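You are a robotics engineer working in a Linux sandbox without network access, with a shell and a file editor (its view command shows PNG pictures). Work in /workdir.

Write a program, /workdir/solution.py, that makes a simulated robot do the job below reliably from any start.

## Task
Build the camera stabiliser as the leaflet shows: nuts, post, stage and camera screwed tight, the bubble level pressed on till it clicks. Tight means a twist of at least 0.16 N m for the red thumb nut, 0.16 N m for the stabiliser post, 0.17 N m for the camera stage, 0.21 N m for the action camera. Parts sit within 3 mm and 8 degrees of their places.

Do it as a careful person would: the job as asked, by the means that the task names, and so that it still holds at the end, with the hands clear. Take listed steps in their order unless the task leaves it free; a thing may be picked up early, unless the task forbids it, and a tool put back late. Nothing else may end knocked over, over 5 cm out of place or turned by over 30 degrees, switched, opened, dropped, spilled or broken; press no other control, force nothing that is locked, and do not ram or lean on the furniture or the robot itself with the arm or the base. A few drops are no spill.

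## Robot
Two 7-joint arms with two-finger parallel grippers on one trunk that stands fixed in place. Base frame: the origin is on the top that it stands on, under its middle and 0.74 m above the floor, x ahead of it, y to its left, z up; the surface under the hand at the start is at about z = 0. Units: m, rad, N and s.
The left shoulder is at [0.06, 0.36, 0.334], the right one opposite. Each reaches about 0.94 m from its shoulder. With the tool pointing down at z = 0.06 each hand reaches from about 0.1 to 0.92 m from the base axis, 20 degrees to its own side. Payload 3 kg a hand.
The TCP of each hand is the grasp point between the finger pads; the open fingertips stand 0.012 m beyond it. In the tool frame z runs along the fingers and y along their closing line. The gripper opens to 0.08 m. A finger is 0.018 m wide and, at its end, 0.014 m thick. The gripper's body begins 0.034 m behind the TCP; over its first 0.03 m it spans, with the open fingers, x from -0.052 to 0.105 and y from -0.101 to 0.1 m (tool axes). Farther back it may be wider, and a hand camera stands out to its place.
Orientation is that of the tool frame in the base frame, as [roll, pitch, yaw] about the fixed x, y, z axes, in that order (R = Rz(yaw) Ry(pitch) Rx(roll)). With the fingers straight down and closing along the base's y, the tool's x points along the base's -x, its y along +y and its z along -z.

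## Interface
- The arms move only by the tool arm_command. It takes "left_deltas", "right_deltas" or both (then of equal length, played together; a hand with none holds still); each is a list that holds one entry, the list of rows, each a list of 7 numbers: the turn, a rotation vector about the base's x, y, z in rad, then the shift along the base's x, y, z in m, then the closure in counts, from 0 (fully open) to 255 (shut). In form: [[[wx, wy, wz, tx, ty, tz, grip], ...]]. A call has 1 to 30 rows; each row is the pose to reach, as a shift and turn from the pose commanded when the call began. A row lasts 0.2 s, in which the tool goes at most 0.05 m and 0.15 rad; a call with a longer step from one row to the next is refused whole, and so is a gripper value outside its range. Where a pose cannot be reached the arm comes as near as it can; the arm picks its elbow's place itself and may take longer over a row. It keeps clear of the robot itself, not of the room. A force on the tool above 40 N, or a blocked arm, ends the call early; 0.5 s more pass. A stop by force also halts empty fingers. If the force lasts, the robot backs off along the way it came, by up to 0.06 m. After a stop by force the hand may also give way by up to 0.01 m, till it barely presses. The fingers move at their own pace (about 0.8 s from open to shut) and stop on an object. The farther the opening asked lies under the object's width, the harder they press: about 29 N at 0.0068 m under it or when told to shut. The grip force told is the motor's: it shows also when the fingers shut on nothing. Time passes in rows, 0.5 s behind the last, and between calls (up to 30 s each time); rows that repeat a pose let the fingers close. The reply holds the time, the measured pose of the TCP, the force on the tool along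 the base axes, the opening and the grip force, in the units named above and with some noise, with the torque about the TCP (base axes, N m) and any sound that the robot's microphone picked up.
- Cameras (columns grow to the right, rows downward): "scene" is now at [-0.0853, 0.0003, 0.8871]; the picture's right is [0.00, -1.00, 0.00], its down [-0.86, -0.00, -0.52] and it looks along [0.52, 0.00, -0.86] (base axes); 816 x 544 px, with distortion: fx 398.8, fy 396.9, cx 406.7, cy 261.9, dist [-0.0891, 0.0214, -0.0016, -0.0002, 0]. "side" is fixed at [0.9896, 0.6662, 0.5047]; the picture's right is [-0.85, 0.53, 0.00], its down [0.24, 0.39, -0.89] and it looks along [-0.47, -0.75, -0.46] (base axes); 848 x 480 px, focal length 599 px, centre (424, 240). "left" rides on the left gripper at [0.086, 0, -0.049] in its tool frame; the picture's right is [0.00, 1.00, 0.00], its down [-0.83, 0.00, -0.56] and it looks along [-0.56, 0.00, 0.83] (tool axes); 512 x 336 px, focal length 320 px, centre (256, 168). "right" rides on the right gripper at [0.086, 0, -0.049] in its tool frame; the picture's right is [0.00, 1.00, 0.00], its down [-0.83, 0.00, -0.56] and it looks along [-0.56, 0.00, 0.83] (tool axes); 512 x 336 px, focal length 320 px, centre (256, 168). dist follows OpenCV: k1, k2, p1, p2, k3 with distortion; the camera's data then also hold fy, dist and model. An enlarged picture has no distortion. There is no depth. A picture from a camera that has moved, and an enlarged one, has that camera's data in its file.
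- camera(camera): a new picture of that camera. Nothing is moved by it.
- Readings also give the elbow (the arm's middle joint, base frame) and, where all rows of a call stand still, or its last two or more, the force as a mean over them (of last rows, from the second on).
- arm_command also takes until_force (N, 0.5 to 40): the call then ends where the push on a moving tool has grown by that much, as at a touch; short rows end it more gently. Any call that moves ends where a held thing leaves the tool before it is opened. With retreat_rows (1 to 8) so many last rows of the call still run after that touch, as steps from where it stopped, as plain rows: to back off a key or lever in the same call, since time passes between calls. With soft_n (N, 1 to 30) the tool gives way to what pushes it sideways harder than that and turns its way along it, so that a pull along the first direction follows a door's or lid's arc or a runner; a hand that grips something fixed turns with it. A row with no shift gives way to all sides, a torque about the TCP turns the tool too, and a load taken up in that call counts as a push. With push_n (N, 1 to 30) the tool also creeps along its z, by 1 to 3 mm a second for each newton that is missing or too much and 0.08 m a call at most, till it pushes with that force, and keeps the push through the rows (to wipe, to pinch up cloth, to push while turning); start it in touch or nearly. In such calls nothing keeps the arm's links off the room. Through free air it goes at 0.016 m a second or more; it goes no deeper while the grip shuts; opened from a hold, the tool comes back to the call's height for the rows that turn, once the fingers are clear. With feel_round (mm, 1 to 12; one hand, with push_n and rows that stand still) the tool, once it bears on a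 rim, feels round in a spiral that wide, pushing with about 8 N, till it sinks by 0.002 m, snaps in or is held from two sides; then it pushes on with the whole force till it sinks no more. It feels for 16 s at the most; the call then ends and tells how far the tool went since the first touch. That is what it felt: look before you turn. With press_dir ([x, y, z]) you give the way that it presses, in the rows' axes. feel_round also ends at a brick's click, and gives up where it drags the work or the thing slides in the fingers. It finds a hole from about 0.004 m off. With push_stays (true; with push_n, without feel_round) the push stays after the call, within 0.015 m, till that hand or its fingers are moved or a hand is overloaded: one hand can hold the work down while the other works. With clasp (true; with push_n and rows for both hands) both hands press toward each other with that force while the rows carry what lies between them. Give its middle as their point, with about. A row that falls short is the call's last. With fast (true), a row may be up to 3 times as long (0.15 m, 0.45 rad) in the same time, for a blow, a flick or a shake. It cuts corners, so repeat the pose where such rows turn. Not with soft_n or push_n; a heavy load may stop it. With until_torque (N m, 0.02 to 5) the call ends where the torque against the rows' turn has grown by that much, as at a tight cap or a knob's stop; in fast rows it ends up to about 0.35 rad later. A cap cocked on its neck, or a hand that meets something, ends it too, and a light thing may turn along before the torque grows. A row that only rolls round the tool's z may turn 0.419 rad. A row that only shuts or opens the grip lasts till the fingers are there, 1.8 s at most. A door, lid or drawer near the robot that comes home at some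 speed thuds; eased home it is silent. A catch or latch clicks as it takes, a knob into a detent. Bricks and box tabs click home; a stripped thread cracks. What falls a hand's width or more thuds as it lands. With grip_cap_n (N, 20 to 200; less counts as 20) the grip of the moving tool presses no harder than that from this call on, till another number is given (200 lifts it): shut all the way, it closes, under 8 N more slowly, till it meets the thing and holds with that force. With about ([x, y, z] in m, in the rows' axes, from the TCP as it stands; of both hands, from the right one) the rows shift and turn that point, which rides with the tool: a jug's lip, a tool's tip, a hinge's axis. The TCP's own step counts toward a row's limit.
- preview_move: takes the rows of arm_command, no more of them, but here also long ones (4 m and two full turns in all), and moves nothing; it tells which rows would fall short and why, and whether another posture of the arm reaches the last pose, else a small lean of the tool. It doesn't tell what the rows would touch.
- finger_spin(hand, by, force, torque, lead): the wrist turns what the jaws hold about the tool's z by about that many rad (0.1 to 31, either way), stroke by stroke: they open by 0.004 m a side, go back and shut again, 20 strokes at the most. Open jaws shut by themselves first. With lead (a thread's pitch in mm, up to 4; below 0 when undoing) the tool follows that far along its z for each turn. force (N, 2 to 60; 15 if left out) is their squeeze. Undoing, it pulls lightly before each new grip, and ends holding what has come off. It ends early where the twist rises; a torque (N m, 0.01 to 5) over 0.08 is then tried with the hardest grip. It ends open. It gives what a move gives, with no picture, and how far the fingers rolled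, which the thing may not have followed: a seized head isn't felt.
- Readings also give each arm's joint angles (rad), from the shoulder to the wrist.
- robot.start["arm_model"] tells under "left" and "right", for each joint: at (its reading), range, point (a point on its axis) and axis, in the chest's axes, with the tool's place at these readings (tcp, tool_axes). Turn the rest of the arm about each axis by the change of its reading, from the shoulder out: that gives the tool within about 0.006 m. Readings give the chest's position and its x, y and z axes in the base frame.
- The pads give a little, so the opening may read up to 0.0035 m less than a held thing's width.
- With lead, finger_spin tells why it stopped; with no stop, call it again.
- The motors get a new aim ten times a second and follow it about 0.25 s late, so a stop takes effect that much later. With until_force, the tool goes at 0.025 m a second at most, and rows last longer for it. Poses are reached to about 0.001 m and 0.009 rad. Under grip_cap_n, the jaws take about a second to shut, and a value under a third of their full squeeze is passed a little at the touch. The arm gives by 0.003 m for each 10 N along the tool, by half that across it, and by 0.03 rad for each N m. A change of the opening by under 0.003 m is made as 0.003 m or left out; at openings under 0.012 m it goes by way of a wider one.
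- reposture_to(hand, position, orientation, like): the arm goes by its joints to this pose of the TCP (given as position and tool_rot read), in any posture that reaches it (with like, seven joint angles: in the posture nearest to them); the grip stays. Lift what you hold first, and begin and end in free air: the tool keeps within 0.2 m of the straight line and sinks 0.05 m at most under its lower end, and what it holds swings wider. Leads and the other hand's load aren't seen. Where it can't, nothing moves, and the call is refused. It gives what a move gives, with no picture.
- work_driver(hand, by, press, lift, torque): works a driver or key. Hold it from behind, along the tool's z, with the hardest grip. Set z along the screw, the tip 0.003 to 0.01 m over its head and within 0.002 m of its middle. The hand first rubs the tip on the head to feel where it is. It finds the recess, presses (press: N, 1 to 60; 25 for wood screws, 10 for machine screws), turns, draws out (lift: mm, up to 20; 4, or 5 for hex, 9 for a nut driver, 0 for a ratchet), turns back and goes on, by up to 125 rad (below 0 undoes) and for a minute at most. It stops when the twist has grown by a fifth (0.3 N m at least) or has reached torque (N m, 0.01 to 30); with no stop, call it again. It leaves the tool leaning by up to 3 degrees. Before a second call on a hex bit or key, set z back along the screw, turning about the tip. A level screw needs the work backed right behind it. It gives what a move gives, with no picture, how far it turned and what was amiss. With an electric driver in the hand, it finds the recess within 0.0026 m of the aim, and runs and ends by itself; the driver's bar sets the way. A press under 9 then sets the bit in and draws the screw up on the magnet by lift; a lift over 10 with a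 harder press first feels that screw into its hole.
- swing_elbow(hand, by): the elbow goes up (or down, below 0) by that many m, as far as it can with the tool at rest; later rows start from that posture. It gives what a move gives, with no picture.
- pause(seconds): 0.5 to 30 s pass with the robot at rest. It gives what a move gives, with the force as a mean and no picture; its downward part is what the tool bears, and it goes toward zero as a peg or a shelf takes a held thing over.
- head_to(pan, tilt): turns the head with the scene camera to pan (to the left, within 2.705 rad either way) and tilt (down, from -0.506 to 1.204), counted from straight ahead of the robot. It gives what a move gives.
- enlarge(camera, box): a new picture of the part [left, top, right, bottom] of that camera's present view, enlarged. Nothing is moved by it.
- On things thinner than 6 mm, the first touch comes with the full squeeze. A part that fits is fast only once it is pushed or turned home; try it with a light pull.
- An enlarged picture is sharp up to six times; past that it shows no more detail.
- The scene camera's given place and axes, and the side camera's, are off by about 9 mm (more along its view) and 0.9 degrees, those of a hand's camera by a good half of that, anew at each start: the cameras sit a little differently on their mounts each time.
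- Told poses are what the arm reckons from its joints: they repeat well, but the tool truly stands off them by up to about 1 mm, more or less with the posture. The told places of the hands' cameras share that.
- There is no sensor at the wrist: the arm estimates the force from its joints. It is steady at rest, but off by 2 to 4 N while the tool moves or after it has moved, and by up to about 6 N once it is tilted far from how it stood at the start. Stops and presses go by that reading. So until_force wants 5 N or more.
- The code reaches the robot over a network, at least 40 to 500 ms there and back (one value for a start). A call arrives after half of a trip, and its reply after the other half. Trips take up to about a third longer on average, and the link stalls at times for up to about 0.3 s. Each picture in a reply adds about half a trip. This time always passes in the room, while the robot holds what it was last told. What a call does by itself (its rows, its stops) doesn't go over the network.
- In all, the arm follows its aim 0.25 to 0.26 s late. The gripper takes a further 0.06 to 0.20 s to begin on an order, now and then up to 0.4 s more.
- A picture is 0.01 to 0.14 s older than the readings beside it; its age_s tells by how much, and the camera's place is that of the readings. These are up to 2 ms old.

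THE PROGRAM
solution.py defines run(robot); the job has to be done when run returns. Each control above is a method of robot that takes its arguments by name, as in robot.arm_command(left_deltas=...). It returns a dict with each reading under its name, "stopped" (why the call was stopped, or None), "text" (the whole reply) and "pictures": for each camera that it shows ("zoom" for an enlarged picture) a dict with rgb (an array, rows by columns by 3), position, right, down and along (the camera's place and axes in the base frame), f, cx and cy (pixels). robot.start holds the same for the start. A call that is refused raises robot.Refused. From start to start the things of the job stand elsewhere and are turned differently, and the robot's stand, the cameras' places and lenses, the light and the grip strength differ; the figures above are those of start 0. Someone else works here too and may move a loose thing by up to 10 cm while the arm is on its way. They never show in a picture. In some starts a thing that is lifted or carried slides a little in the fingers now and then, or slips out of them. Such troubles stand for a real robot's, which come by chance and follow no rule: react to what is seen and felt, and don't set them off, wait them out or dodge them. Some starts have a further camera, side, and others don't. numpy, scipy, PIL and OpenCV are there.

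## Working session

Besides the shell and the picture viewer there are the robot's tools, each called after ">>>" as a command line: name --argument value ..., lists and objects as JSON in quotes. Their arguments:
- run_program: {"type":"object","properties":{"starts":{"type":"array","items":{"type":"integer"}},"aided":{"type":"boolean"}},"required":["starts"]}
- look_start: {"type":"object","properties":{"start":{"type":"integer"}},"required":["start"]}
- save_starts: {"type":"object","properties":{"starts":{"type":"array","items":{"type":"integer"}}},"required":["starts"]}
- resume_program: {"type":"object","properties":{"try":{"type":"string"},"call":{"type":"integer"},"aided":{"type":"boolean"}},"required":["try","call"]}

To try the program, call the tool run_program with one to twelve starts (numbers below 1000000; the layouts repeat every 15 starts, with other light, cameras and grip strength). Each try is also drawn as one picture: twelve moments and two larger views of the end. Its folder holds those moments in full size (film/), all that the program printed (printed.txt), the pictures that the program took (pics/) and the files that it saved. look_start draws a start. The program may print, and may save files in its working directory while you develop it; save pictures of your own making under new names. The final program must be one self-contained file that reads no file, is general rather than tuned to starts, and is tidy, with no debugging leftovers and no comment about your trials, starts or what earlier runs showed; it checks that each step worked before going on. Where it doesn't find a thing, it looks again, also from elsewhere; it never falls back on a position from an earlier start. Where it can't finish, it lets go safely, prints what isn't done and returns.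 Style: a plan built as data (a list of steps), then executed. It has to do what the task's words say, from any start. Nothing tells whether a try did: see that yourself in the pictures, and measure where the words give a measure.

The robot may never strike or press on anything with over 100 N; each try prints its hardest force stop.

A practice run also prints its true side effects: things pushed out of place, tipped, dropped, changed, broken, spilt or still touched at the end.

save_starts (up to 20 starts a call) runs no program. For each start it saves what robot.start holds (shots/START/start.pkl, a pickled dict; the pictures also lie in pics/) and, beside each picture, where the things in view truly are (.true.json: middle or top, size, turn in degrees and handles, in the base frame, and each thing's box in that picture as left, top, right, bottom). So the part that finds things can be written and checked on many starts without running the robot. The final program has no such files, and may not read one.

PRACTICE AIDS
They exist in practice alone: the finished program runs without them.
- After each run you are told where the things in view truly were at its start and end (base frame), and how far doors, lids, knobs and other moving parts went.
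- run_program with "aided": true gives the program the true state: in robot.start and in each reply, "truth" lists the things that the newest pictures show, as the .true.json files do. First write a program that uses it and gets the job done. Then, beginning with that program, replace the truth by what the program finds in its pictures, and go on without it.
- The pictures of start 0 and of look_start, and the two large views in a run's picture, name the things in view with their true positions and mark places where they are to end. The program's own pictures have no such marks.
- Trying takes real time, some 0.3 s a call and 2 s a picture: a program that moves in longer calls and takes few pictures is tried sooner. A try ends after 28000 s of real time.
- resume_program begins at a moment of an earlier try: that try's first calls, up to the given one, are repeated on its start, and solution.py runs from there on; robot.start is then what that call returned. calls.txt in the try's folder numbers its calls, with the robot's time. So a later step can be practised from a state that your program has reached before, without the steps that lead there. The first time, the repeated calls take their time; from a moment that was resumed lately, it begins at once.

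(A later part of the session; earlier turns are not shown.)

>>> run_program --starts '[129,131,1500,1501,1503,1504,1506,1507,1508,1512,1513,1514]'

```text
start 129: the program ran to its end; ended at 1238 s after 734 calls; force stops 0; side effects: none; picture: runs/033_start129/film.png
truly, at the start (base frame, m): large counterweight middle [0.392, -0.129, 0.017], turned -108.0 degrees; large counterweight middle [0.399, 0.078, 0.017], turned -99.0 degrees; small counterweight middle [0.508, -0.092, 0.017], turned 88.0 degrees; large counterweight middle [0.321, 0.059, 0.005], turned -37.0 degrees; large counterweight middle [0.319, -0.203, 0.005], turned 64.0 degrees; small counterweight middle [0.413, -0.259, 0.012], turned -157.0 degrees; bearing ring middle [0.643, 0.204, 0.016], turned 59.0 degrees; gimbal handle middle [0.512, 0.443, 0.02], turned -86.0 degrees; top collar middle [0.557, 0.084, 0.018], turned 34.0 degrees; red thumb nut middle [0.458, -0.179, 0.019], turned -138.0 degrees; red thumb nut middle [0.376, -0.037, 0.019], turned 156.0 degrees; stabiliser post middle [0.41, 0.3, 0.095], turned 90.0 degrees; camera stage middle [0.354, 0.246, 0.026], turned -104.0 degrees; action camera middle [0.506, 0.253, 0.032], turned -143.0 degrees; bubble level middle [0.66, 0.413, 0.019], turned -141.0 degrees; stabiliser foot middle [0.495, 0.1, 0.039], turned 90.0 degrees
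truly, at the end (base frame, m): large counterweight middle [0.501, 0.17, 0.039], turned 171.0 degrees; large counterweight middle [0.501, 0.17, 0.029], turned -104.0 degrees; small counterweight middle [0.502, 0.17, 0.048], turned -3.0 degrees; large counterweight middle [0.493, 0.026, 0.029], turned -129.0 degrees; large counterweight middle [0.492, 0.026, 0.039], turned 90.0 degrees; small counterweight middle [0.492, 0.027, 0.048], turned -134.0 degrees; bearing ring middle [0.497, 0.099, 0.143], turned -29.0 degrees; gimbal handle middle [0.522, 0.095, 0.127], turned 81.0 degrees; top collar middle [0.497, 0.098, 0.173], turned 20.0 degrees; red thumb nut middle [0.492, 0.026, 0.06], turned -180.0 degrees; red thumb nut middle [0.501, 0.17, 0.06], turned 135.0 degrees; stabiliser post middle [0.497, 0.098, 0.107], turned -132.0 degrees; camera stage middle [0.497, 0.098, 0.193], turned -141.0 degrees; action camera middle [0.5, 0.098, 0.227], turned 91.0 degrees; bubble level middle [0.497, 0.098, 0.253], turned -175.0 degrees; orange patch lead middle [0.34, 0.65, 0.003]
The red thumb nut bears a twist of 0.40 N m.
The red thumb nut bears a twist of 0.38 N m.
The stabiliser post bears a twist of 0.21 N m.
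The camera stage bears a twist of 0.24 N m.
The action camera bears a twist of 0.29 N m.
The bubble level has clicked home.
The stabiliser is built.

start 131: the program ran to its end; ended at 1220 s after 738 calls; force stops 0; side effects: none; picture: runs/033_start131/film.png
truly, at the start (base frame, m): large counterweight middle [0.391, -0.092, 0.017], turned -54.0 degrees; large counterweight middle [0.359, -0.225, 0.017], turned -98.0 degrees; small counterweight middle [0.629, -0.192, 0.017], turned 173.0 degrees; large counterweight middle [0.513, -0.28, 0.017], turned -95.0 degrees; large counterweight middle [0.591, -0.058, 0.017], turned -98.0 degrees; small counterweight middle [0.372, -0.289, 0.017], turned 58.0 degrees; bearing ring middle [0.664, 0.218, 0.016], turned -164.0 degrees; gimbal handle middle [0.364, 0.108, 0.026], turned 92.0 degrees; top collar middle [0.561, 0.01, 0.018], turned -27.0 degrees; red thumb nut middle [0.627, -0.115, 0.019], turned 55.0 degrees; red thumb nut middle [0.643, -0.377, 0.007], turned -152.0 degrees; stabiliser post middle [0.41, 0.2, 0.095], turned 90.0 degrees; camera stage middle [0.534, 0.161, 0.026], turned -171.0 degrees; action camera middle [0.551, 0.261, 0.032], turned 157.0 degrees; bubble level middle [0.64, 0.174, 0.019], turned -105.0 degrees; stabiliser foot middle [0.495, 0.0, 0.039], turned 90.0 degrees
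truly, at the end (base frame, m): large counterweight middle [0.49, -0.072, 0.029], turned -119.0 degrees; large counterweight middle [0.5, 0.072, 0.039], turned 171.0 degrees; small counterweight middle [0.5, 0.072, 0.048], turned 140.0 degrees; large counterweight middle [0.49, -0.072, 0.039], turned -24.0 degrees; large counterweight middle [0.5, 0.072, 0.029], turned 153.0 degrees; small counterweight middle [0.49, -0.072, 0.048], turned -39.0 degrees; bearing ring middle [0.495, 0.0, 0.143], turned 160.0 degrees; gimbal handle middle [0.52, -0.002, 0.127], turned 85.0 degrees; top collar middle [0.495, 0.0, 0.173], turned 44.0 degrees; red thumb nut middle [0.5, 0.072, 0.06], turned 52.0 degrees; red thumb nut middle [0.49, -0.072, 0.06], turned -25.0 degrees; stabiliser post middle [0.495, 0.0, 0.107], turned -146.0 degrees; camera stage middle [0.495, 0.0, 0.193], turned -164.0 degrees; action camera middle [0.499, 0.0, 0.227], turned 89.0 degrees; bubble level middle [0.495, 0.0, 0.253], turned -63.0 degrees; tour t-shirt middle [0.286, -0.486, 0.035], its own corners (two of the hem, then the upper outer ends) [[0.262, -0.426, 0.001], [0.309, -0.477, 0.001], [0.275, -0.592, 0.001], [0.247, -0.511, 0.001]], the middle of its top edge [0.264, -0.502, 0.077], 17% lying open
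screw on a thumb nut: the red thumb nut is not between the fingers
The red thumb nut bears a twist of 0.22 N m.
The red thumb nut bears a twist of 0.28 N m.
The stabiliser post bears a twist of 0.24 N m.
The camera stage bears a twist of 0.24 N m.
The action camera bears a twist of 0.26 N m.
The bubble level has clicked home.
The stabiliser is built.

start 1500: the program ran to its end; ended at 1411 s after 821 calls; force stops 0; side effects: none; picture: runs/033_start1500/film.png
truly, at the start (base frame, m): large counterweight middle [0.311, -0.319, 0.005], turned -131.0 degrees; large counterweight middle [0.411, -0.161, 0.017], turned -104.0 degrees; small counterweight middle [0.495, -0.149, 0.017], turned 82.0 degrees; large counterweight middle [0.621, -0.231, 0.017], turned -150.0 degrees; large counterweight middle [0.572, -0.392, 0.005], turned 117.0 degrees; small counterweight middle [0.426, -0.358, 0.013], turned 2.0 degrees; bearing ring middle [0.671, -0.051, 0.012], turned -159.0 degrees; gimbal handle middle [0.395, 0.27, 0.052], turned -147.0 degrees; top collar middle [0.641, 0.302, 0.018], turned -47.0 degrees; red thumb nut middle [0.374, -0.051, 0.019], turned -92.0 degrees; red thumb nut middle [0.331, -0.241, 0.013], turned 81.0 degrees; stabiliser post middle [0.41, 0.2, 0.095], turned 90.0 degrees; camera stage middle [0.484, 0.296, 0.026], turned 102.0 degrees; action camera middle [0.551, 0.274, 0.032], turned 89.0 degrees; bubble level middle [0.655, 0.109, 0.019], turned -105.0 degrees; stabiliser foot middle [0.495, 0.0, 0.039], turned 90.0 degrees
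truly, at the end (base frame, m): large counterweight middle [0.513, 0.068, 0.039], turned -58.0 degrees; large counterweight middle [0.513, 0.067, 0.029], turned 169.0 degrees; small counterweight middle [0.513, 0.067, 0.048], turned -7.0 degrees; large counterweight middle [0.478, -0.073, 0.029], turned -78.0 degrees; large counterweight middle [0.478, -0.072, 0.039], turned -168.0 degrees; small counterweight middle [0.478, -0.072, 0.048], turned 5.0 degrees; bearing ring middle [0.496, -0.002, 0.143], turned -152.0 degrees; gimbal handle middle [0.52, -0.008, 0.127], turned 77.0 degrees; top collar middle [0.496, -0.002, 0.173], turned -135.0 degrees; red thumb nut middle [0.513, 0.067, 0.06], turned -156.0 degrees; red thumb nut middle [0.478, -0.072, 0.06], turned -42.0 degrees; stabiliser post middle [0.496, -0.003, 0.107], turned 19.0 degrees; camera stage middle [0.496, -0.003, 0.193], turned 159.0 degrees; action camera middle [0.499, -0.003, 0.227], turned 79.0 degrees; bubble level middle [0.496, -0.003, 0.253], turned -88.0 degrees; tour t-shirt middle [0.287, -0.486, 0.035], its own corners (two of the hem, then the upper outer ends) [[0.262, -0.426, 0.001], [0.309, -0.477, 0.001], [0.276, -0.592, 0.001], [0.247, -0.51, 0.001]], the middle of its top edge [0.265, -0.502, 0.077], 17% lying open
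The red thumb nut bears a twist of 0.33 N m.
The red thumb nut bears a twist of 0.30 N m.
The stabiliser post bears a twist of 0.24 N m.
put on the bearing ring: the bearing ring is not between the fingers
put on the handle: the gimbal handle is not where it was seen
put on the handle: the gimbal handle is not where it was seen
The camera stage bears a twist of 0.26 N m.
The action camera bears a twist of 0.26 N m.
The bubble level has clicked home.
The stabiliser is built.

start 1501: the program ran to its end; ended at 1601 s after 836 calls; force stops 0; side effects: none; picture: runs/033_start1501/film.png
truly, at the start (base frame, m): large counterweight middle [0.63, -0.295, 0.017], turned 69.0 degrees; large counterweight middle [0.332, -0.467, 0.011], turned 168.0 degrees; small counterweight middle [0.376, -0.366, 0.017], turned -1.0 degrees; large counterweight middle [0.582, -0.505, 0.005], turned 66.0 degrees; large counterweight middle [0.585, -0.395, 0.017], turned 144.0 degrees; small counterweight middle [0.298, -0.373, 0.005], turned 19.0 degrees; bearing ring middle [0.648, 0.237, 0.016], turned 28.0 degrees; gimbal handle middle [0.48, 0.174, 0.026], turned -58.0 degrees; top collar middle [0.618, 0.138, 0.018], turned -149.0 degrees; red thumb nut middle [0.613, -0.186, 0.019], turned -155.0 degrees; red thumb nut middle [0.486, -0.459, 0.012], turned -59.0 degrees; stabiliser post middle [0.41, 0.1, 0.095], turned 90.0 degrees; camera stage middle [0.498, 0.107, 0.026], turned 151.0 degrees; action camera middle [0.347, 0.131, 0.032], turned -121.0 degrees; bubble level middle [0.607, -0.068, 0.019], turned -95.0 degrees; stabiliser foot middle [0.495, -0.1, 0.039], turned 90.0 degrees
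truly, at the end (base frame, m): large counterweight middle [0.505, -0.03, 0.029], turned 159.0 degrees; large counterweight middle [0.488, -0.174, 0.039], turned -83.0 degrees; small counterweight middle [0.488, -0.173, 0.048], turned -106.0 degrees; large counterweight middle [0.504, -0.03, 0.039], turned 148.0 degrees; large counterweight middle [0.489, -0.174, 0.029], turned -147.0 degrees; small counterweight middle [0.505, -0.03, 0.048], turned -47.0 degrees; bearing ring middle [0.496, -0.102, 0.143], turned -59.0 degrees; gimbal handle middle [0.521, -0.106, 0.127], turned 80.0 degrees; top collar middle [0.497, -0.102, 0.173], turned -99.0 degrees; red thumb nut middle [0.505, -0.031, 0.06], turned -48.0 degrees; red thumb nut middle [0.488, -0.174, 0.06], turned 33.0 degrees; stabiliser post middle [0.496, -0.102, 0.107], turned -154.0 degrees; camera stage middle [0.497, -0.102, 0.193], turned -79.0 degrees; action camera middle [0.5, -0.102, 0.227], turned 88.0 degrees; bubble level middle [0.497, -0.102, 0.253], turned -70.0 degrees; tour t-shirt middle [0.286, -0.586, 0.035], its own corners (two of the hem, then the upper outer ends) [[0.262, -0.526, 0.001], [0.309, -0.577, 0.001], [0.275, -0.692, 0.001], [0.247, -0.611, 0.001]], the middle of its top edge [0.264, -0.602, 0.077], 17% lying open
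put on a large counterweight: the large counterweight slipped out of the fingers
put on a large counterweight: the large counterweight is not where it was seen
put on a small counterweight: the small counterweight has moved
The red thumb nut bears a twist of 0.28 N m.
The red thumb nut bears a twist of 0.28 N m.
The stabiliser post bears a twist of 0.22 N m.
The camera stage bears a twist of 0.22 N m.
The action camera bears a twist of 0.28 N m.
The bubble level has clicked home.
The stabiliser is built.

start 1503: the program ran to its end; ended at 1425 s after 774 calls; force stops 0; side effects: none; picture: runs/033_start1503/film.png
truly, at the start (base frame, m): large counterweight middle [0.641, -0.276, 0.017], turned 5.0 degrees; large counterweight middle [0.315, -0.053, 0.005], turned 48.0 degrees; small counterweight middle [0.526, -0.389, 0.005], turned -36.0 degrees; large counterweight middle [0.42, -0.099, 0.017], turned -99.0 degrees; large counterweight middle [0.45, -0.397, 0.005], turned -14.0 degrees; small counterweight middle [0.36, -0.126, 0.017], turned -91.0 degrees; bearing ring middle [0.64, 0.161, 0.016], turned 86.0 degrees; gimbal handle middle [0.286, 0.246, 0.014], turned -170.0 degrees; top collar middle [0.435, 0.311, 0.018], turned 153.0 degrees; red thumb nut middle [0.351, -0.32, 0.019], turned -131.0 degrees; red thumb nut middle [0.635, -0.13, 0.019], turned -20.0 degrees; stabiliser post middle [0.41, 0.2, 0.095], turned 90.0 degrees; camera stage middle [0.39, 0.111, 0.026], turned 117.0 degrees; action camera middle [0.511, 0.246, 0.032], turned 102.0 degrees; bubble level middle [0.57, 0.021, 0.019], turned -154.0 degrees; stabiliser foot middle [0.495, 0.0, 0.039], turned 90.0 degrees
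truly, at the end (base frame, m): large counterweight middle [0.507, 0.071, 0.039], turned -79.0 degrees; large counterweight middle [0.485, -0.072, 0.029], turned -60.0 degrees; small counterweight middle [0.485, -0.071, 0.048], turned 47.0 degrees; large counterweight middle [0.507, 0.071, 0.029], turned -138.0 degrees; large counterweight middle [0.485, -0.071, 0.039], turned 68.0 degrees; small counterweight middle [0.507, 0.071, 0.048], turned -173.0 degrees; bearing ring middle [0.497, 0.0, 0.144], turned 0.0 degrees; gimbal handle middle [0.521, -0.005, 0.126], turned 78.0 degrees; top collar middle [0.497, 0.0, 0.173], turned -120.0 degrees; red thumb nut middle [0.485, -0.071, 0.06], turned 6.0 degrees; red thumb nut middle [0.507, 0.071, 0.06], turned -58.0 degrees; stabiliser post middle [0.496, 0.0, 0.107], turned 85.0 degrees; camera stage middle [0.496, 0.0, 0.193], turned -128.0 degrees; action camera middle [0.5, -0.001, 0.227], turned 83.0 degrees; bubble level middle [0.496, 0.0, 0.253], turned 168.0 degrees; tour t-shirt middle [0.286, -0.486, 0.035], its own corners (two of the hem, then the upper outer ends) [[0.262, -0.426, 0.001], [0.309, -0.477, 0.001], [0.275, -0.592, 0.001], [0.247, -0.511, 0.001]], the middle of its top edge [0.264, -0.502, 0.077], 17% lying open
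The red thumb nut bears a twist of 0.27 N m.
The red thumb nut bears a twist of 0.25 N m.
The stabiliser post bears a twist of 0.20 N m.
The camera stage bears a twist of 0.22 N m.
The action camera bears a twist of 0.28 N m.
The bubble level has clicked home.
The stabiliser is built.

start 1504: the program ran to its end; ended at 1474 s after 783 calls; force stops 0; side effects: none; picture: runs/033_start1504/film.png
truly, at the start (base frame, m): large counterweight middle [0.464, -0.23, 0.017], turned -125.0 degrees; large counterweight middle [0.291, -0.277, 0.005], turned -38.0 degrees; small counterweight middle [0.575, -0.354, 0.014], turned -171.0 degrees; large counterweight middle [0.338, -0.108, 0.014], turned 137.0 degrees; large counterweight middle [0.645, -0.184, 0.017], turned 28.0 degrees; small counterweight middle [0.47, -0.314, 0.017], turned 48.0 degrees; bearing ring middle [0.378, 0.324, 0.016], turned -86.0 degrees; gimbal handle middle [0.307, 0.241, 0.015], turned 24.0 degrees; top collar middle [0.335, 0.046, 0.012], turned 131.0 degrees; red thumb nut middle [0.336, -0.356, 0.01], turned -21.0 degrees; red thumb nut middle [0.645, -0.364, 0.007], turned 118.0 degrees; stabiliser post middle [0.41, 0.2, 0.095], turned 90.0 degrees; camera stage middle [0.409, 0.098, 0.026], turned -137.0 degrees; action camera middle [0.532, 0.161, 0.032], turned 36.0 degrees; bubble level middle [0.636, 0.015, 0.019], turned 111.0 degrees; stabiliser foot middle [0.495, 0.0, 0.039], turned 90.0 degrees
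truly, at the end (base frame, m): large counterweight middle [0.492, -0.073, 0.029], turned 157.0 degrees; large counterweight middle [0.492, -0.074, 0.039], turned 45.0 degrees; small counterweight middle [0.492, -0.073, 0.048], turned -111.0 degrees; large counterweight middle [0.499, 0.071, 0.029], turned 178.0 degrees; large counterweight middle [0.499, 0.07, 0.039], turned -62.0 degrees; small counterweight middle [0.499, 0.07, 0.048], turned 82.0 degrees; bearing ring middle [0.495, -0.002, 0.143], turned -40.0 degrees; gimbal handle middle [0.52, -0.004, 0.127], turned 85.0 degrees; top collar middle [0.496, -0.001, 0.173], turned -158.0 degrees; red thumb nut middle [0.499, 0.07, 0.06], turned 75.0 degrees; red thumb nut middle [0.492, -0.073, 0.06], turned -96.0 degrees; stabiliser post middle [0.496, -0.002, 0.107], turned 88.0 degrees; camera stage middle [0.496, -0.002, 0.193], turned -39.0 degrees; action camera middle [0.499, -0.002, 0.227], turned 90.0 degrees; bubble level middle [0.496, -0.002, 0.253], turned 80.0 degrees; tour t-shirt middle [0.286, -0.486, 0.035], its own corners (two of the hem, then the upper outer ends) [[0.262, -0.426, 0.001], [0.309, -0.477, 0.001], [0.275, -0.592, 0.001], [0.247, -0.511, 0.001]], the middle of its top edge [0.264, -0.502, 0.077], 17% lying open
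The red thumb nut bears a twist of 0.26 N m.
The red thumb nut bears a twist of 0.27 N m.
The stabiliser post bears a twist of 0.26 N m.
The camera stage bears a twist of 0.24 N m.
screw on the camera: the action camera does not lie in the fingers as it should
The action camera bears a twist of 0.31 N m.
The bubble level has clicked home.
The stabiliser is built.

start 1506: the program ran to its end; ended at 1403 s after 795 calls; force stops 0; side effects: none; picture: runs/033_start1506/film.png
truly, at the start (base frame, m): large counterweight middle [0.637, -0.244, 0.017], turned 132.0 degrees; large counterweight middle [0.456, -0.245, 0.017], turned 112.0 degrees; small counterweight middle [0.62, -0.162, 0.017], turned -105.0 degrees; large counterweight middle [0.39, -0.517, 0.005], turned -178.0 degrees; large counterweight middle [0.361, -0.23, 0.017], turned -129.0 degrees; small counterweight middle [0.598, -0.5, 0.005], turned -10.0 degrees; bearing ring middle [0.352, -0.064, 0.016], turned 173.0 degrees; gimbal handle middle [0.549, 0.085, 0.026], turned -3.0 degrees; top collar middle [0.628, -0.063, 0.018], turned -65.0 degrees; red thumb nut middle [0.555, -0.194, 0.019], turned 68.0 degrees; red thumb nut middle [0.463, -0.325, 0.019], turned -152.0 degrees; stabiliser post middle [0.41, 0.1, 0.095], turned 90.0 degrees; camera stage middle [0.483, 0.057, 0.026], turned 125.0 degrees; action camera middle [0.325, 0.174, 0.025], turned 0.0 degrees; bubble level middle [0.654, -0.012, 0.019], turned 23.0 degrees; tour t-shirt middle [0.286, -0.586, 0.035], its own corners (two of the hem, then the upper outer ends) [[0.262, -0.526, 0.001], [0.309, -0.577, 0.001], [0.276, -0.692, 0.001], [0.247, -0.61, 0.001]], the middle of its top edge [0.265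, -0.602, 0.077], 17% lying open
truly, at the end (base frame, m): large counterweight middle [0.488, -0.025, 0.039], turned 35.0 degrees; large counterweight middle [0.487, -0.025, 0.029], turned 12.0 degrees; small counterweight middle [0.488, -0.025, 0.048], turned 155.0 degrees; large counterweight middle [0.462, -0.167, 0.039], turned -114.0 degrees; large counterweight middle [0.462, -0.166, 0.029], turned 150.0 degrees; small counterweight middle [0.462, -0.167, 0.048], turned 54.0 degrees; bearing ring middle [0.474, -0.095, 0.143], turned 99.0 degrees; gimbal handle middle [0.499, -0.102, 0.127], turned 75.0 degrees; top collar middle [0.475, -0.096, 0.173], turned 72.0 degrees; red thumb nut middle [0.487, -0.025, 0.06], turned -57.0 degrees; red thumb nut middle [0.462, -0.166, 0.06], turned 127.0 degrees; stabiliser post middle [0.475, -0.096, 0.107], turned 158.0 degrees; camera stage middle [0.475, -0.096, 0.194], turned -88.0 degrees; action camera middle [0.324, 0.174, 0.025], turned 0.0 degrees; bubble level middle [0.654, -0.012, 0.019], turned 23.0 degrees; tour t-shirt middle [0.286, -0.586, 0.033], its own corners (two of the hem, then the upper outer ends) [[0.262, -0.526, 0.001], [0.309, -0.577, 0.001], [0.276, -0.692, 0.002], [0.247, -0.61, 0.001]], the middle of its top edge [0.262, -0.601, 0.076], 17% lying open
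The red thumb nut bears a twist of 0.38 N m.
The red thumb nut bears a twist of 0.37 N m.
The stabiliser post bears a twist of 0.26 N m.
screw on the stage: the camera stage has come off its thread
screw on the stage: the work is not where it was
screw on the stage: the work is not where it was
screw on the stage: the work is not where it was
screw on the stage: the work is not where it was
screw on the stage: the work is not where it was
screw on the stage: the work is not where it was
screw on the stage: the work is not where it was
screw on the stage: the work is not where it was
screw on the stage: the work is not where it was
screw on the stage: the work is not where it was
screw on the stage: the work is not where it was
screw on the stage: the work is not where it was
screw on the stage: the work is not where it was
screw on the stage: the work is not where it was
screw on the stage: the work is not where it was
screw on the stage: the work is not where it was
screw on the stage: the work is not where it was
screw on the stage: the work is not where it was
screw on the stage: the work is not where it was
Not done: screw on the stage, screw on the camera, press on the bubble level, point the handle ahead again, take the hands away

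start 1507: the program ran to its end; ended at 1318 s after 801 calls; force stops 0; side effects: none; picture: runs/033_start1507/film.png
truly, at the start (base frame, m): large counterweight middle [0.569, -0.291, 0.005], turned 128.0 degrees; large counterweight middle [0.423, -0.179, 0.017], turned -175.0 degrees; small counterweight middle [0.612, 0.078, 0.017], turned -75.0 degrees; large counterweight middle [0.576, -0.143, 0.017], turned -29.0 degrees; large counterweight middle [0.347, -0.264, 0.012], turned 1.0 degrees; small counterweight middle [0.33, 0.033, 0.011], turned 152.0 degrees; bearing ring middle [0.619, 0.194, 0.016], turned 107.0 degrees; gimbal handle middle [0.292, 0.288, 0.014], turned -157.0 degrees; top collar middle [0.658, 0.399, 0.018], turned -30.0 degrees; red thumb nut middle [0.423, -0.04, 0.019], turned -132.0 degrees; red thumb nut middle [0.461, -0.263, 0.013], turned -178.0 degrees; stabiliser post middle [0.41, 0.3, 0.095], turned 90.0 degrees; camera stage middle [0.459, 0.377, 0.026], turned -66.0 degrees; action camera middle [0.559, 0.285, 0.032], turned 139.0 degrees; bubble level middle [0.637, 0.446, 0.019], turned -179.0 degrees; stabiliser foot middle [0.495, 0.1, 0.039], turned 90.0 degrees
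truly, at the end (base frame, m): large counterweight middle [0.49, 0.029, 0.039], turned 107.0 degrees; large counterweight middle [0.489, 0.028, 0.029], turned 105.0 degrees; small counterweight middle [0.502, 0.172, 0.048], turned -153.0 degrees; large counterweight middle [0.501, 0.172, 0.029], turned -48.0 degrees; large counterweight middle [0.501, 0.173, 0.039], turned 107.0 degrees; small counterweight middle [0.489, 0.029, 0.048], turned 139.0 degrees; bearing ring middle [0.495, 0.101, 0.143], turned 123.0 degrees; gimbal handle middle [0.521, 0.099, 0.127], turned 85.0 degrees; top collar middle [0.496, 0.101, 0.173], turned -23.0 degrees; red thumb nut middle [0.501, 0.172, 0.06], turned -160.0 degrees; red thumb nut middle [0.489, 0.029, 0.06], turned 114.0 degrees; stabiliser post middle [0.495, 0.101, 0.107], turned -135.0 degrees; camera stage middle [0.495, 0.101, 0.193], turned 71.0 degrees; action camera middle [0.499, 0.1, 0.227], turned 87.0 degrees; bubble level middle [0.495, 0.101, 0.253], turned 147.0 degrees; orange patch lead middle [0.34, 0.65, 0.003]
put on a large counterweight: the large counterweight slipped out of the fingers
The red thumb nut bears a twist of 0.35 N m.
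The red thumb nut bears a twist of 0.33 N m.
The stabiliser post bears a twist of 0.24 N m.
The camera stage bears a twist of 0.27 N m.
The action camera bears a twist of 0.30 N m.
The bubble level has clicked home.
The stabiliser is built.

start 1508: the program ran to its end; ended at 1515 s after 769 calls; force stops 0; side effects: none; picture: runs/033_start1508/film.png
truly, at the start (base frame, m): large counterweight middle [0.369, -0.409, 0.017], turned 173.0 degrees; large counterweight middle [0.325, -0.301, 0.011], turned 178.0 degrees; small counterweight middle [0.553, -0.433, 0.017], turned 110.0 degrees; large counterweight middle [0.471, -0.42, 0.017], turned 93.0 degrees; large counterweight middle [0.564, -0.29, 0.017], turned -155.0 degrees; small counterweight middle [0.6, -0.149, 0.017], turned 160.0 degrees; bearing ring middle [0.617, -0.079, 0.016], turned 113.0 degrees; gimbal handle middle [0.56, 0.074, 0.026], turned 146.0 degrees; top collar middle [0.663, 0.145, 0.018], turned 164.0 degrees; red thumb nut middle [0.498, -0.494, 0.007], turned -161.0 degrees; red thumb nut middle [0.368, -0.227, 0.019], turned -48.0 degrees; stabiliser post middle [0.41, 0.1, 0.095], turned 90.0 degrees; camera stage middle [0.478, 0.082, 0.026], turned -179.0 degrees; action camera middle [0.364, 0.015, 0.032], turned -44.0 degrees; bubble level middle [0.686, 0.04, 0.011], turned 113.0 degrees; stabiliser foot middle [0.495, -0.1, 0.039], turned 90.0 degrees
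truly, at the end (base frame, m): large counterweight middle [0.488, -0.169, 0.039], turned -152.0 degrees; large counterweight middle [0.488, -0.168, 0.029], turned -98.0 degrees; small counterweight middle [0.487, -0.169, 0.048], turned 149.0 degrees; large counterweight middle [0.502, -0.026, 0.039], turned 176.0 degrees; large counterweight middle [0.502, -0.025, 0.029], turned -78.0 degrees; small counterweight middle [0.502, -0.026, 0.048], turned 80.0 degrees; bearing ring middle [0.494, -0.097, 0.144], turned 27.0 degrees; gimbal handle middle [0.52, -0.099, 0.127], turned 85.0 degrees; top collar middle [0.495, -0.097, 0.173], turned -136.0 degrees; red thumb nut middle [0.488, -0.169, 0.06], turned -41.0 degrees; red thumb nut middle [0.502, -0.025, 0.06], turned -89.0 degrees; stabiliser post middle [0.495, -0.097, 0.107], turned 78.0 degrees; camera stage middle [0.495, -0.097, 0.193], turned -71.0 degrees; action camera middle [0.498, -0.097, 0.227], turned 86.0 degrees; bubble level middle [0.495, -0.097, 0.253], turned 17.0 degrees; tour t-shirt middle [0.286, -0.586, 0.035], its own corners (two of the hem, then the upper outer ends) [[0.262, -0.526, 0.001], [0.309, -0.577, 0.001], [0.276, -0.692, 0.001], [0.247, -0.61, 0.001]], the middle of its top edge [0.265, -0.602, 0.077], 17% lying open
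The red thumb nut bears a twist of 0.32 N m.
The red thumb nut bears a twist of 0.36 N m.
The stabiliser post bears a twist of 0.20 N m.
The camera stage bears a twist of 0.21 N m.
The action camera bears a twist of 0.25 N m.
The bubble level has clicked home.
The stabiliser is built.

start 1512: the program ran to its end; ended at 1432 s after 774 calls; force stops 0; side effects: none; picture: runs/033_start1512/film.png
truly, at the start (base frame, m): large counterweight middle [0.371, -0.273, 0.017], turned -156.0 degrees; large counterweight middle [0.637, -0.135, 0.017], turned 74.0 degrees; small counterweight middle [0.421, -0.099, 0.017], turned 6.0 degrees; large counterweight middle [0.385, -0.199, 0.017], turned -1.0 degrees; large counterweight middle [0.374, -0.393, 0.005], turned 114.0 degrees; small counterweight middle [0.313, -0.109, 0.005], turned -159.0 degrees; bearing ring middle [0.658, 0.023, 0.016], turned 134.0 degrees; gimbal handle middle [0.307, 0.121, 0.015], turned 25.0 degrees; top collar middle [0.419, 0.052, 0.018], turned -67.0 degrees; red thumb nut middle [0.455, -0.199, 0.019], turned 15.0 degrees; red thumb nut middle [0.326, -0.185, 0.007], turned -65.0 degrees; stabiliser post middle [0.41, 0.2, 0.095], turned 90.0 degrees; camera stage middle [0.371, 0.254, 0.026], turned 9.0 degrees; action camera middle [0.603, 0.151, 0.032], turned -25.0 degrees; bubble level middle [0.585, 0.046, 0.019], turned 42.0 degrees; stabiliser foot middle [0.495, 0.0, 0.039], turned 90.0 degrees
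truly, at the end (base frame, m): large counterweight middle [0.497, 0.074, 0.039], turned -83.0 degrees; large counterweight middle [0.497, 0.073, 0.029], turned -1.0 degrees; small counterweight middle [0.497, 0.073, 0.048], turned -40.0 degrees; large counterweight middle [0.495, -0.07, 0.029], turned -19.0 degrees; large counterweight middle [0.495, -0.071, 0.039], turned -173.0 degrees; small counterweight middle [0.495, -0.07, 0.048], turned -88.0 degrees; bearing ring middle [0.496, 0.001, 0.144], turned -150.0 degrees; gimbal handle middle [0.521, 0.001, 0.126], turned 89.0 degrees; top collar middle [0.496, 0.002, 0.173], turned -62.0 degrees; red thumb nut middle [0.497, 0.074, 0.06], turned 156.0 degrees; red thumb nut middle [0.494, -0.07, 0.06], turned 30.0 degrees; stabiliser post middle [0.496, 0.002, 0.107], turned 30.0 degrees; camera stage middle [0.496, 0.002, 0.193], turned 59.0 degrees; action camera middle [0.5, 0.001, 0.227], turned 88.0 degrees; bubble level middle [0.496, 0.002, 0.253], turned 25.0 degrees; tour t-shirt middle [0.286, -0.486, 0.035], its own corners (two of the hem, then the upper outer ends) [[0.262, -0.426, 0.001], [0.309, -0.477, 0.001], [0.275, -0.592, 0.001], [0.247, -0.511, 0.001]], the middle of its top edge [0.264, -0.502, 0.077], 17% lying open
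put on a large counterweight: the large counterweight has moved
put on a small counterweight: the small counterweight slipped out of the fingers
The red thumb nut bears a twist of 0.31 N m.
The red thumb nut bears a twist of 0.33 N m.
The stabiliser post bears a twist of 0.27 N m.
The camera stage bears a twist of 0.20 N m.
The action camera bears a twist of 0.29 N m.
The bubble level has clicked home.
The stabiliser is built.

start 1513: the program ran to its end; ended at 1700 s after 778 calls; force stops 0; side effects: none; picture: runs/033_start1513/film.png
truly, at the start (base frame, m): large counterweight middle [0.405, -0.395, 0.017], turned 90.0 degrees; large counterweight middle [0.614, -0.152, 0.017], turned 114.0 degrees; small counterweight middle [0.647, -0.509, 0.005], turned 15.0 degrees; large counterweight middle [0.569, -0.243, 0.017], turned 122.0 degrees; large counterweight middle [0.474, -0.391, 0.017], turned -29.0 degrees; small counterweight middle [0.424, -0.151, 0.017], turned -94.0 degrees; bearing ring middle [0.663, -0.231, 0.016], turned -115.0 degrees; gimbal handle middle [0.351, 0.217, 0.02], turned 170.0 degrees; top collar middle [0.674, 0.092, 0.012], turned -53.0 degrees; red thumb nut middle [0.387, -0.477, 0.007], turned 82.0 degrees; red thumb nut middle [0.475, -0.227, 0.019], turned -3.0 degrees; stabiliser post middle [0.41, 0.1, 0.095], turned 90.0 degrees; camera stage middle [0.358, 0.014, 0.026], turned 17.0 degrees; action camera middle [0.54, 0.153, 0.032], turned -48.0 degrees; bubble level middle [0.412, -0.064, 0.019], turned -164.0 degrees; stabiliser foot middle [0.495, -0.1, 0.039], turned 90.0 degrees
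truly, at the end (base frame, m): large counterweight middle [0.479, -0.172, 0.039], turned 94.0 degrees; large counterweight middle [0.507, -0.032, 0.029], turned 25.0 degrees; small counterweight middle [0.479, -0.173, 0.048], turned 82.0 degrees; large counterweight middle [0.479, -0.173, 0.029], turned 25.0 degrees; large counterweight middle [0.507, -0.031, 0.039], turned -82.0 degrees; small counterweight middle [0.507, -0.031, 0.048], turned -120.0 degrees; bearing ring middle [0.493, -0.101, 0.143], turned -177.0 degrees; gimbal handle middle [0.518, -0.107, 0.127], turned 78.0 degrees; top collar middle [0.493, -0.102, 0.173], turned 17.0 degrees; red thumb nut middle [0.478, -0.172, 0.06], turned -154.0 degrees; red thumb nut middle [0.507, -0.031, 0.06], turned 113.0 degrees; stabiliser post middle [0.493, -0.102, 0.107], turned -157.0 degrees; camera stage middle [0.493, -0.102, 0.193], turned 165.0 degrees; action camera middle [0.496, -0.102, 0.227], turned 86.0 degrees; bubble level middle [0.493, -0.102, 0.253], turned 155.0 degrees; tour t-shirt middle [0.286, -0.586, 0.035], its own corners (two of the hem, then the upper outer ends) [[0.262, -0.526, 0.001], [0.309, -0.577, 0.001], [0.276, -0.692, 0.001], [0.247, -0.61, 0.001]], the middle of its top edge [0.265, -0.602, 0.077], 17% lying open
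The red thumb nut bears a twist of 0.28 N m.
The red thumb nut bears a twist of 0.29 N m.
The stabiliser post bears a twist of 0.27 N m.
put on the handle: the gimbal handle slipped out of the fingers
The camera stage bears a twist of 0.24 N m.
The action camera bears a twist of 0.29 N m.
The bubble level has clicked home.
The stabiliser is built.

start 1514: the program ran to its end; ended at 1407 s after 808 calls; force stops 0; side effects: none; picture: runs/033_start1514/film.png
truly, at the start (base frame, m): large counterweight middle [0.278, -0.369, 0.005], turned -67.0 degrees; large counterweight middle [0.416, -0.383, 0.017], turned -41.0 degrees; small counterweight middle [0.625, -0.323, 0.017], turned 87.0 degrees; large counterweight middle [0.374, -0.205, 0.017], turned -16.0 degrees; large counterweight middle [0.563, -0.314, 0.017], turned -178.0 degrees; small counterweight middle [0.643, -0.143, 0.017], turned 179.0 degrees; bearing ring middle [0.674, 0.065, 0.011], turned 155.0 degrees; gimbal handle middle [0.408, 0.047, 0.026], turned 29.0 degrees; top collar middle [0.456, 0.22, 0.018], turned -134.0 degrees; red thumb nut middle [0.564, -0.427, 0.019], turned -50.0 degrees; red thumb nut middle [0.569, -0.169, 0.019], turned 161.0 degrees; stabiliser post middle [0.41, 0.1, 0.095], turned 90.0 degrees; camera stage middle [0.509, 0.139, 0.026], turned 134.0 degrees; action camera middle [0.61, 0.086, 0.032], turned 111.0 degrees; bubble level middle [0.556, -0.118, 0.019], turned 142.0 degrees; tour t-shirt middle [0.286, -0.586, 0.035], its own corners (two of the hem, then the upper outer ends) [[0.262, -0.526, 0.001], [0.309, -0.577, 0.001], [0.276, -0.692, 0.001], [0.247, -0.61, 0.001]], the middle of its top edge [0.265, -0.602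, 0.077], 17% lying open
truly, at the end (base frame, m): large counterweight middle [0.492, -0.174, 0.039], turned -30.0 degrees; large counterweight middle [0.5, -0.03, 0.039], turned -106.0 degrees; small counterweight middle [0.492, -0.174, 0.048], turned 13.0 degrees; large counterweight middle [0.5, -0.03, 0.029], turned -89.0 degrees; large counterweight middle [0.491, -0.174, 0.029], turned -153.0 degrees; small counterweight middle [0.5, -0.03, 0.048], turned 95.0 degrees; bearing ring middle [0.496, -0.101, 0.144], turned 165.0 degrees; gimbal handle middle [0.521, -0.103, 0.126], turned 86.0 degrees; top collar middle [0.496, -0.101, 0.174], turned -64.0 degrees; red thumb nut middle [0.491, -0.173, 0.06], turned 32.0 degrees; red thumb nut middle [0.5, -0.03, 0.06], turned -102.0 degrees; stabiliser post middle [0.496, -0.102, 0.107], turned -121.0 degrees; camera stage middle [0.496, -0.102, 0.193], turned -123.0 degrees; action camera middle [0.499, -0.102, 0.227], turned 90.0 degrees; bubble level middle [0.496, -0.102, 0.253], turned 110.0 degrees; tour t-shirt middle [0.286, -0.586, 0.035], its own corners (two of the hem, then the upper outer ends) [[0.262, -0.526, 0.001], [0.309, -0.577, 0.001], [0.276, -0.692, 0.001], [0.247, -0.61, 0.001]], the middle of its top edge [0.265, -0.602, 0.077], 17% lying open
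put on a small counterweight: the small counterweight has moved
The red thumb nut bears a twist of 0.30 N m.
The red thumb nut bears a twist of 0.28 N m.
The stabiliser post bears a twist of 0.23 N m.
The camera stage bears a twist of 0.21 N m.
The action camera bears a twist of 0.27 N m.
The bubble level has clicked home.
The stabiliser is built.
```

```bash
cd /workdir; ls runs/033_start1506 runs/033_start1506/film; ls runs/033_start1506/pics | wc -l; ls runs/033_start1506/pics | grep png | tail -125 | tr '\n' ' '; echo; awk '$1>=560 && $1<=660' runs/033_start1506/calls.txt | awk '{printf "%s:%s:%s ", $1,$2,substr($4,1,3)}'; cat dev/show.py
```

```text
runs/033_start1506:
calls.txt
film
film.png
pics
printed.txt
solution.py

runs/033_start1506/film:
00_0s.png
01_52s.png
02_105s.png
03_152s.png
04_218s.png
05_336s.png
06_464s.png
07_708s.png
08_829s.png
09_974s.png
10_1214s.png
11_1403s.png
354
180_zoom.png 187_zoom.png 189_zoom.png 191_zoom.png 193_zoom.png 201_zoom.png 207_zoom.png 210_zoom.png 212_zoom.png 214_zoom.png 223_zoom.png 297_zoom.png 299_zoom.png 301_zoom.png 303_zoom.png 312_zoom.png 413_zoom.png 417_zoom.png 419_zoom.png 422_zoom.png 428_zoom.png 434_zoom.png 436_zoom.png 438_zoom.png 447_zoom.png 534_zoom.png 536_zoom.png 538_zoom.png 540_zoom.png 547_zoom.png 554_zoom.png 556_zoom.png 558_zoom.png 560_zoom.png 569_zoom.png 570_zoom.png 577_zoom.png 579_zoom.png 581_zoom.png 589_zoom.png 591_zoom.png 594_zoom.png 596_zoom.png 603_zoom.png 609_zoom.png 611_zoom.png 613_zoom.png 615_zoom.png 623_zoom.png 678_zoom.png 679_zoom.png 680_zoom.png 682_zoom.png 688_zoom.png 689_zoom.png 690_zoom.png 692_zoom.png 697_zoom.png 698_zoom.png 699_zoom.png 701_zoom.png 706_zoom.png 707_zoom.png 708_zoom.png 710_zoom.png 716_zoom.png 717_zoom.png 718_zoom.png 720_zoom.png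 725_zoom.png 726_zoom.png 727_zoom.png 729_zoom.png 734_zoom.png 735_zoom.png 736_zoom.png 738_zoom.png 744_zoom.png 745_zoom.png 746_zoom.png 748_zoom.png 753_zoom.png 754_zoom.png 755_zoom.png 757_zoom.png 762_zoom.png 763_zoom.png 764_zoom.png 766_zoom.png 772_zoom.png 773_zoom.png 774_zoom.png 776_zoom.png 781_zoom.png 782_zoom.png 783_zoom.png 785_zoom.png 790_zoom.png 791_zoom.png 792_zoom.png 794_zoom.png 800_zoom.png 801_zoom.png 802_zoom.png 804_zoom.png 809_zoom.png 810_zoom.png 811_zoom.png 813_zoom.png 818_zoom.png 819_zoom.png 820_zoom.png 822_zoom.png 827_zoom.png 828_zoom.png 829_zoom.png 832_zoom.png 837_zoom.png 838_zoom.png 839_zoom.png 841_zoom.png 846_zoom.png 847_zoom.png 848_zoom.png 850_zoom.png 
560:899.0:enl 561:902.5:arm 562:902.6:enl 563:907.0:arm 564:907.1:enl 565:908.1:arm 566:910.5:arm 567:912.1:arm 568:913.3:arm 569:914.3:arm 570:918.2:arm 571:919.0:arm 572:919.1:enl 573:921.8:arm 574:923.2:arm 575:924.6:arm 576:926.6:arm 577:928.0:arm 578:929.2:arm 579:935.5:arm 580:936.5:arm 581:937.9:arm 582:938.7:arm 583:941.9:arm 584:943.6:arm 585:946.6:arm 586:947.7:arm 587:949.1:arm 588:949.9:arm 589:953.1:arm 590:954.6:arm 591:957.6:arm 592:958.6:arm 593:960.0:arm 594:960.8:arm 595:964.0:arm 596:965.7:arm 597:968.5:arm 598:974.2:arm 599:975.2:arm 600:976.7:arm 601:977.5:arm 602:980.1:arm 603:981.8:arm 604:983.0:arm 605:984.0:arm 606:985.4:arm 607:986.2:arm 608:988.0:arm 609:989.2:arm 610:990.2:arm 611:991.6:arm 612:992.4:arm 613:994.1:arm 614:996.1:arm 615:997.1:arm 616:999.0:arm 617:999.8:arm 618:1001.2:arm 619:1002.2:arm 620:1003.4:arm 621:1004.4:arm 622:1005.6:arm 623:1006.9:arm 624:1009.7:rep 625:1009.9:enl 626:1010.0:enl 627:1010.8:enl 628:1023.8:arm 629:1023.9:enl 630:1030.3:arm 631:1031.5:arm 632:1032.5:arm 633:1035.0:rep 634:1035.1:enl 635:1035.3:enl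 636:1036.2:enl 637:1044.3:arm 638:1044.4:enl 639:1049.9:arm 640:1051.1:arm 641:1052.1:arm 642:1054.4:rep 643:1054.5:enl 644:1054.7:enl 645:1055.5:enl 646:1063.0:arm 647:1063.1:enl 648:1068.7:arm 649:1069.9:arm 650:1070.9:arm 651:1074.0:rep 652:1074.1:enl 653:1074.3:enl 654:1075.3:enl 655:1083.2:arm 656:1083.3:enl 657:1089.0:arm 658:1090.2:arm 659:1091.2:arm 660:1093.5:rep import sys,glob
from PIL import Image
run='/workdir/runs/'+sys.argv[1]; ns=[int(a) for a in sys.argv[2:]]
enl=[int(l.split()[0]) for l in open(run+'/calls.txt') if 'enlarge' in l]
pic=dict(zip(enl,sorted(glob.glob(run+'/pics/*_zoom.png'),key=lambda f:int(f.split('/')[-1].split('_')[0]))))
fs=[pic[min(k for k in pic if k>=n)] for n in ns]; print(fs)
a=[Image.open(f) for f in fs]
im=Image.new('RGB',(sum(i.size[0] for i in a),max(i.size[1] for i in a))); x=0
for i in a: im.paste(i,(x,0)); x+=i.size[0]
im.save('/workdir/tmp/v.png'); print(im.size)
```

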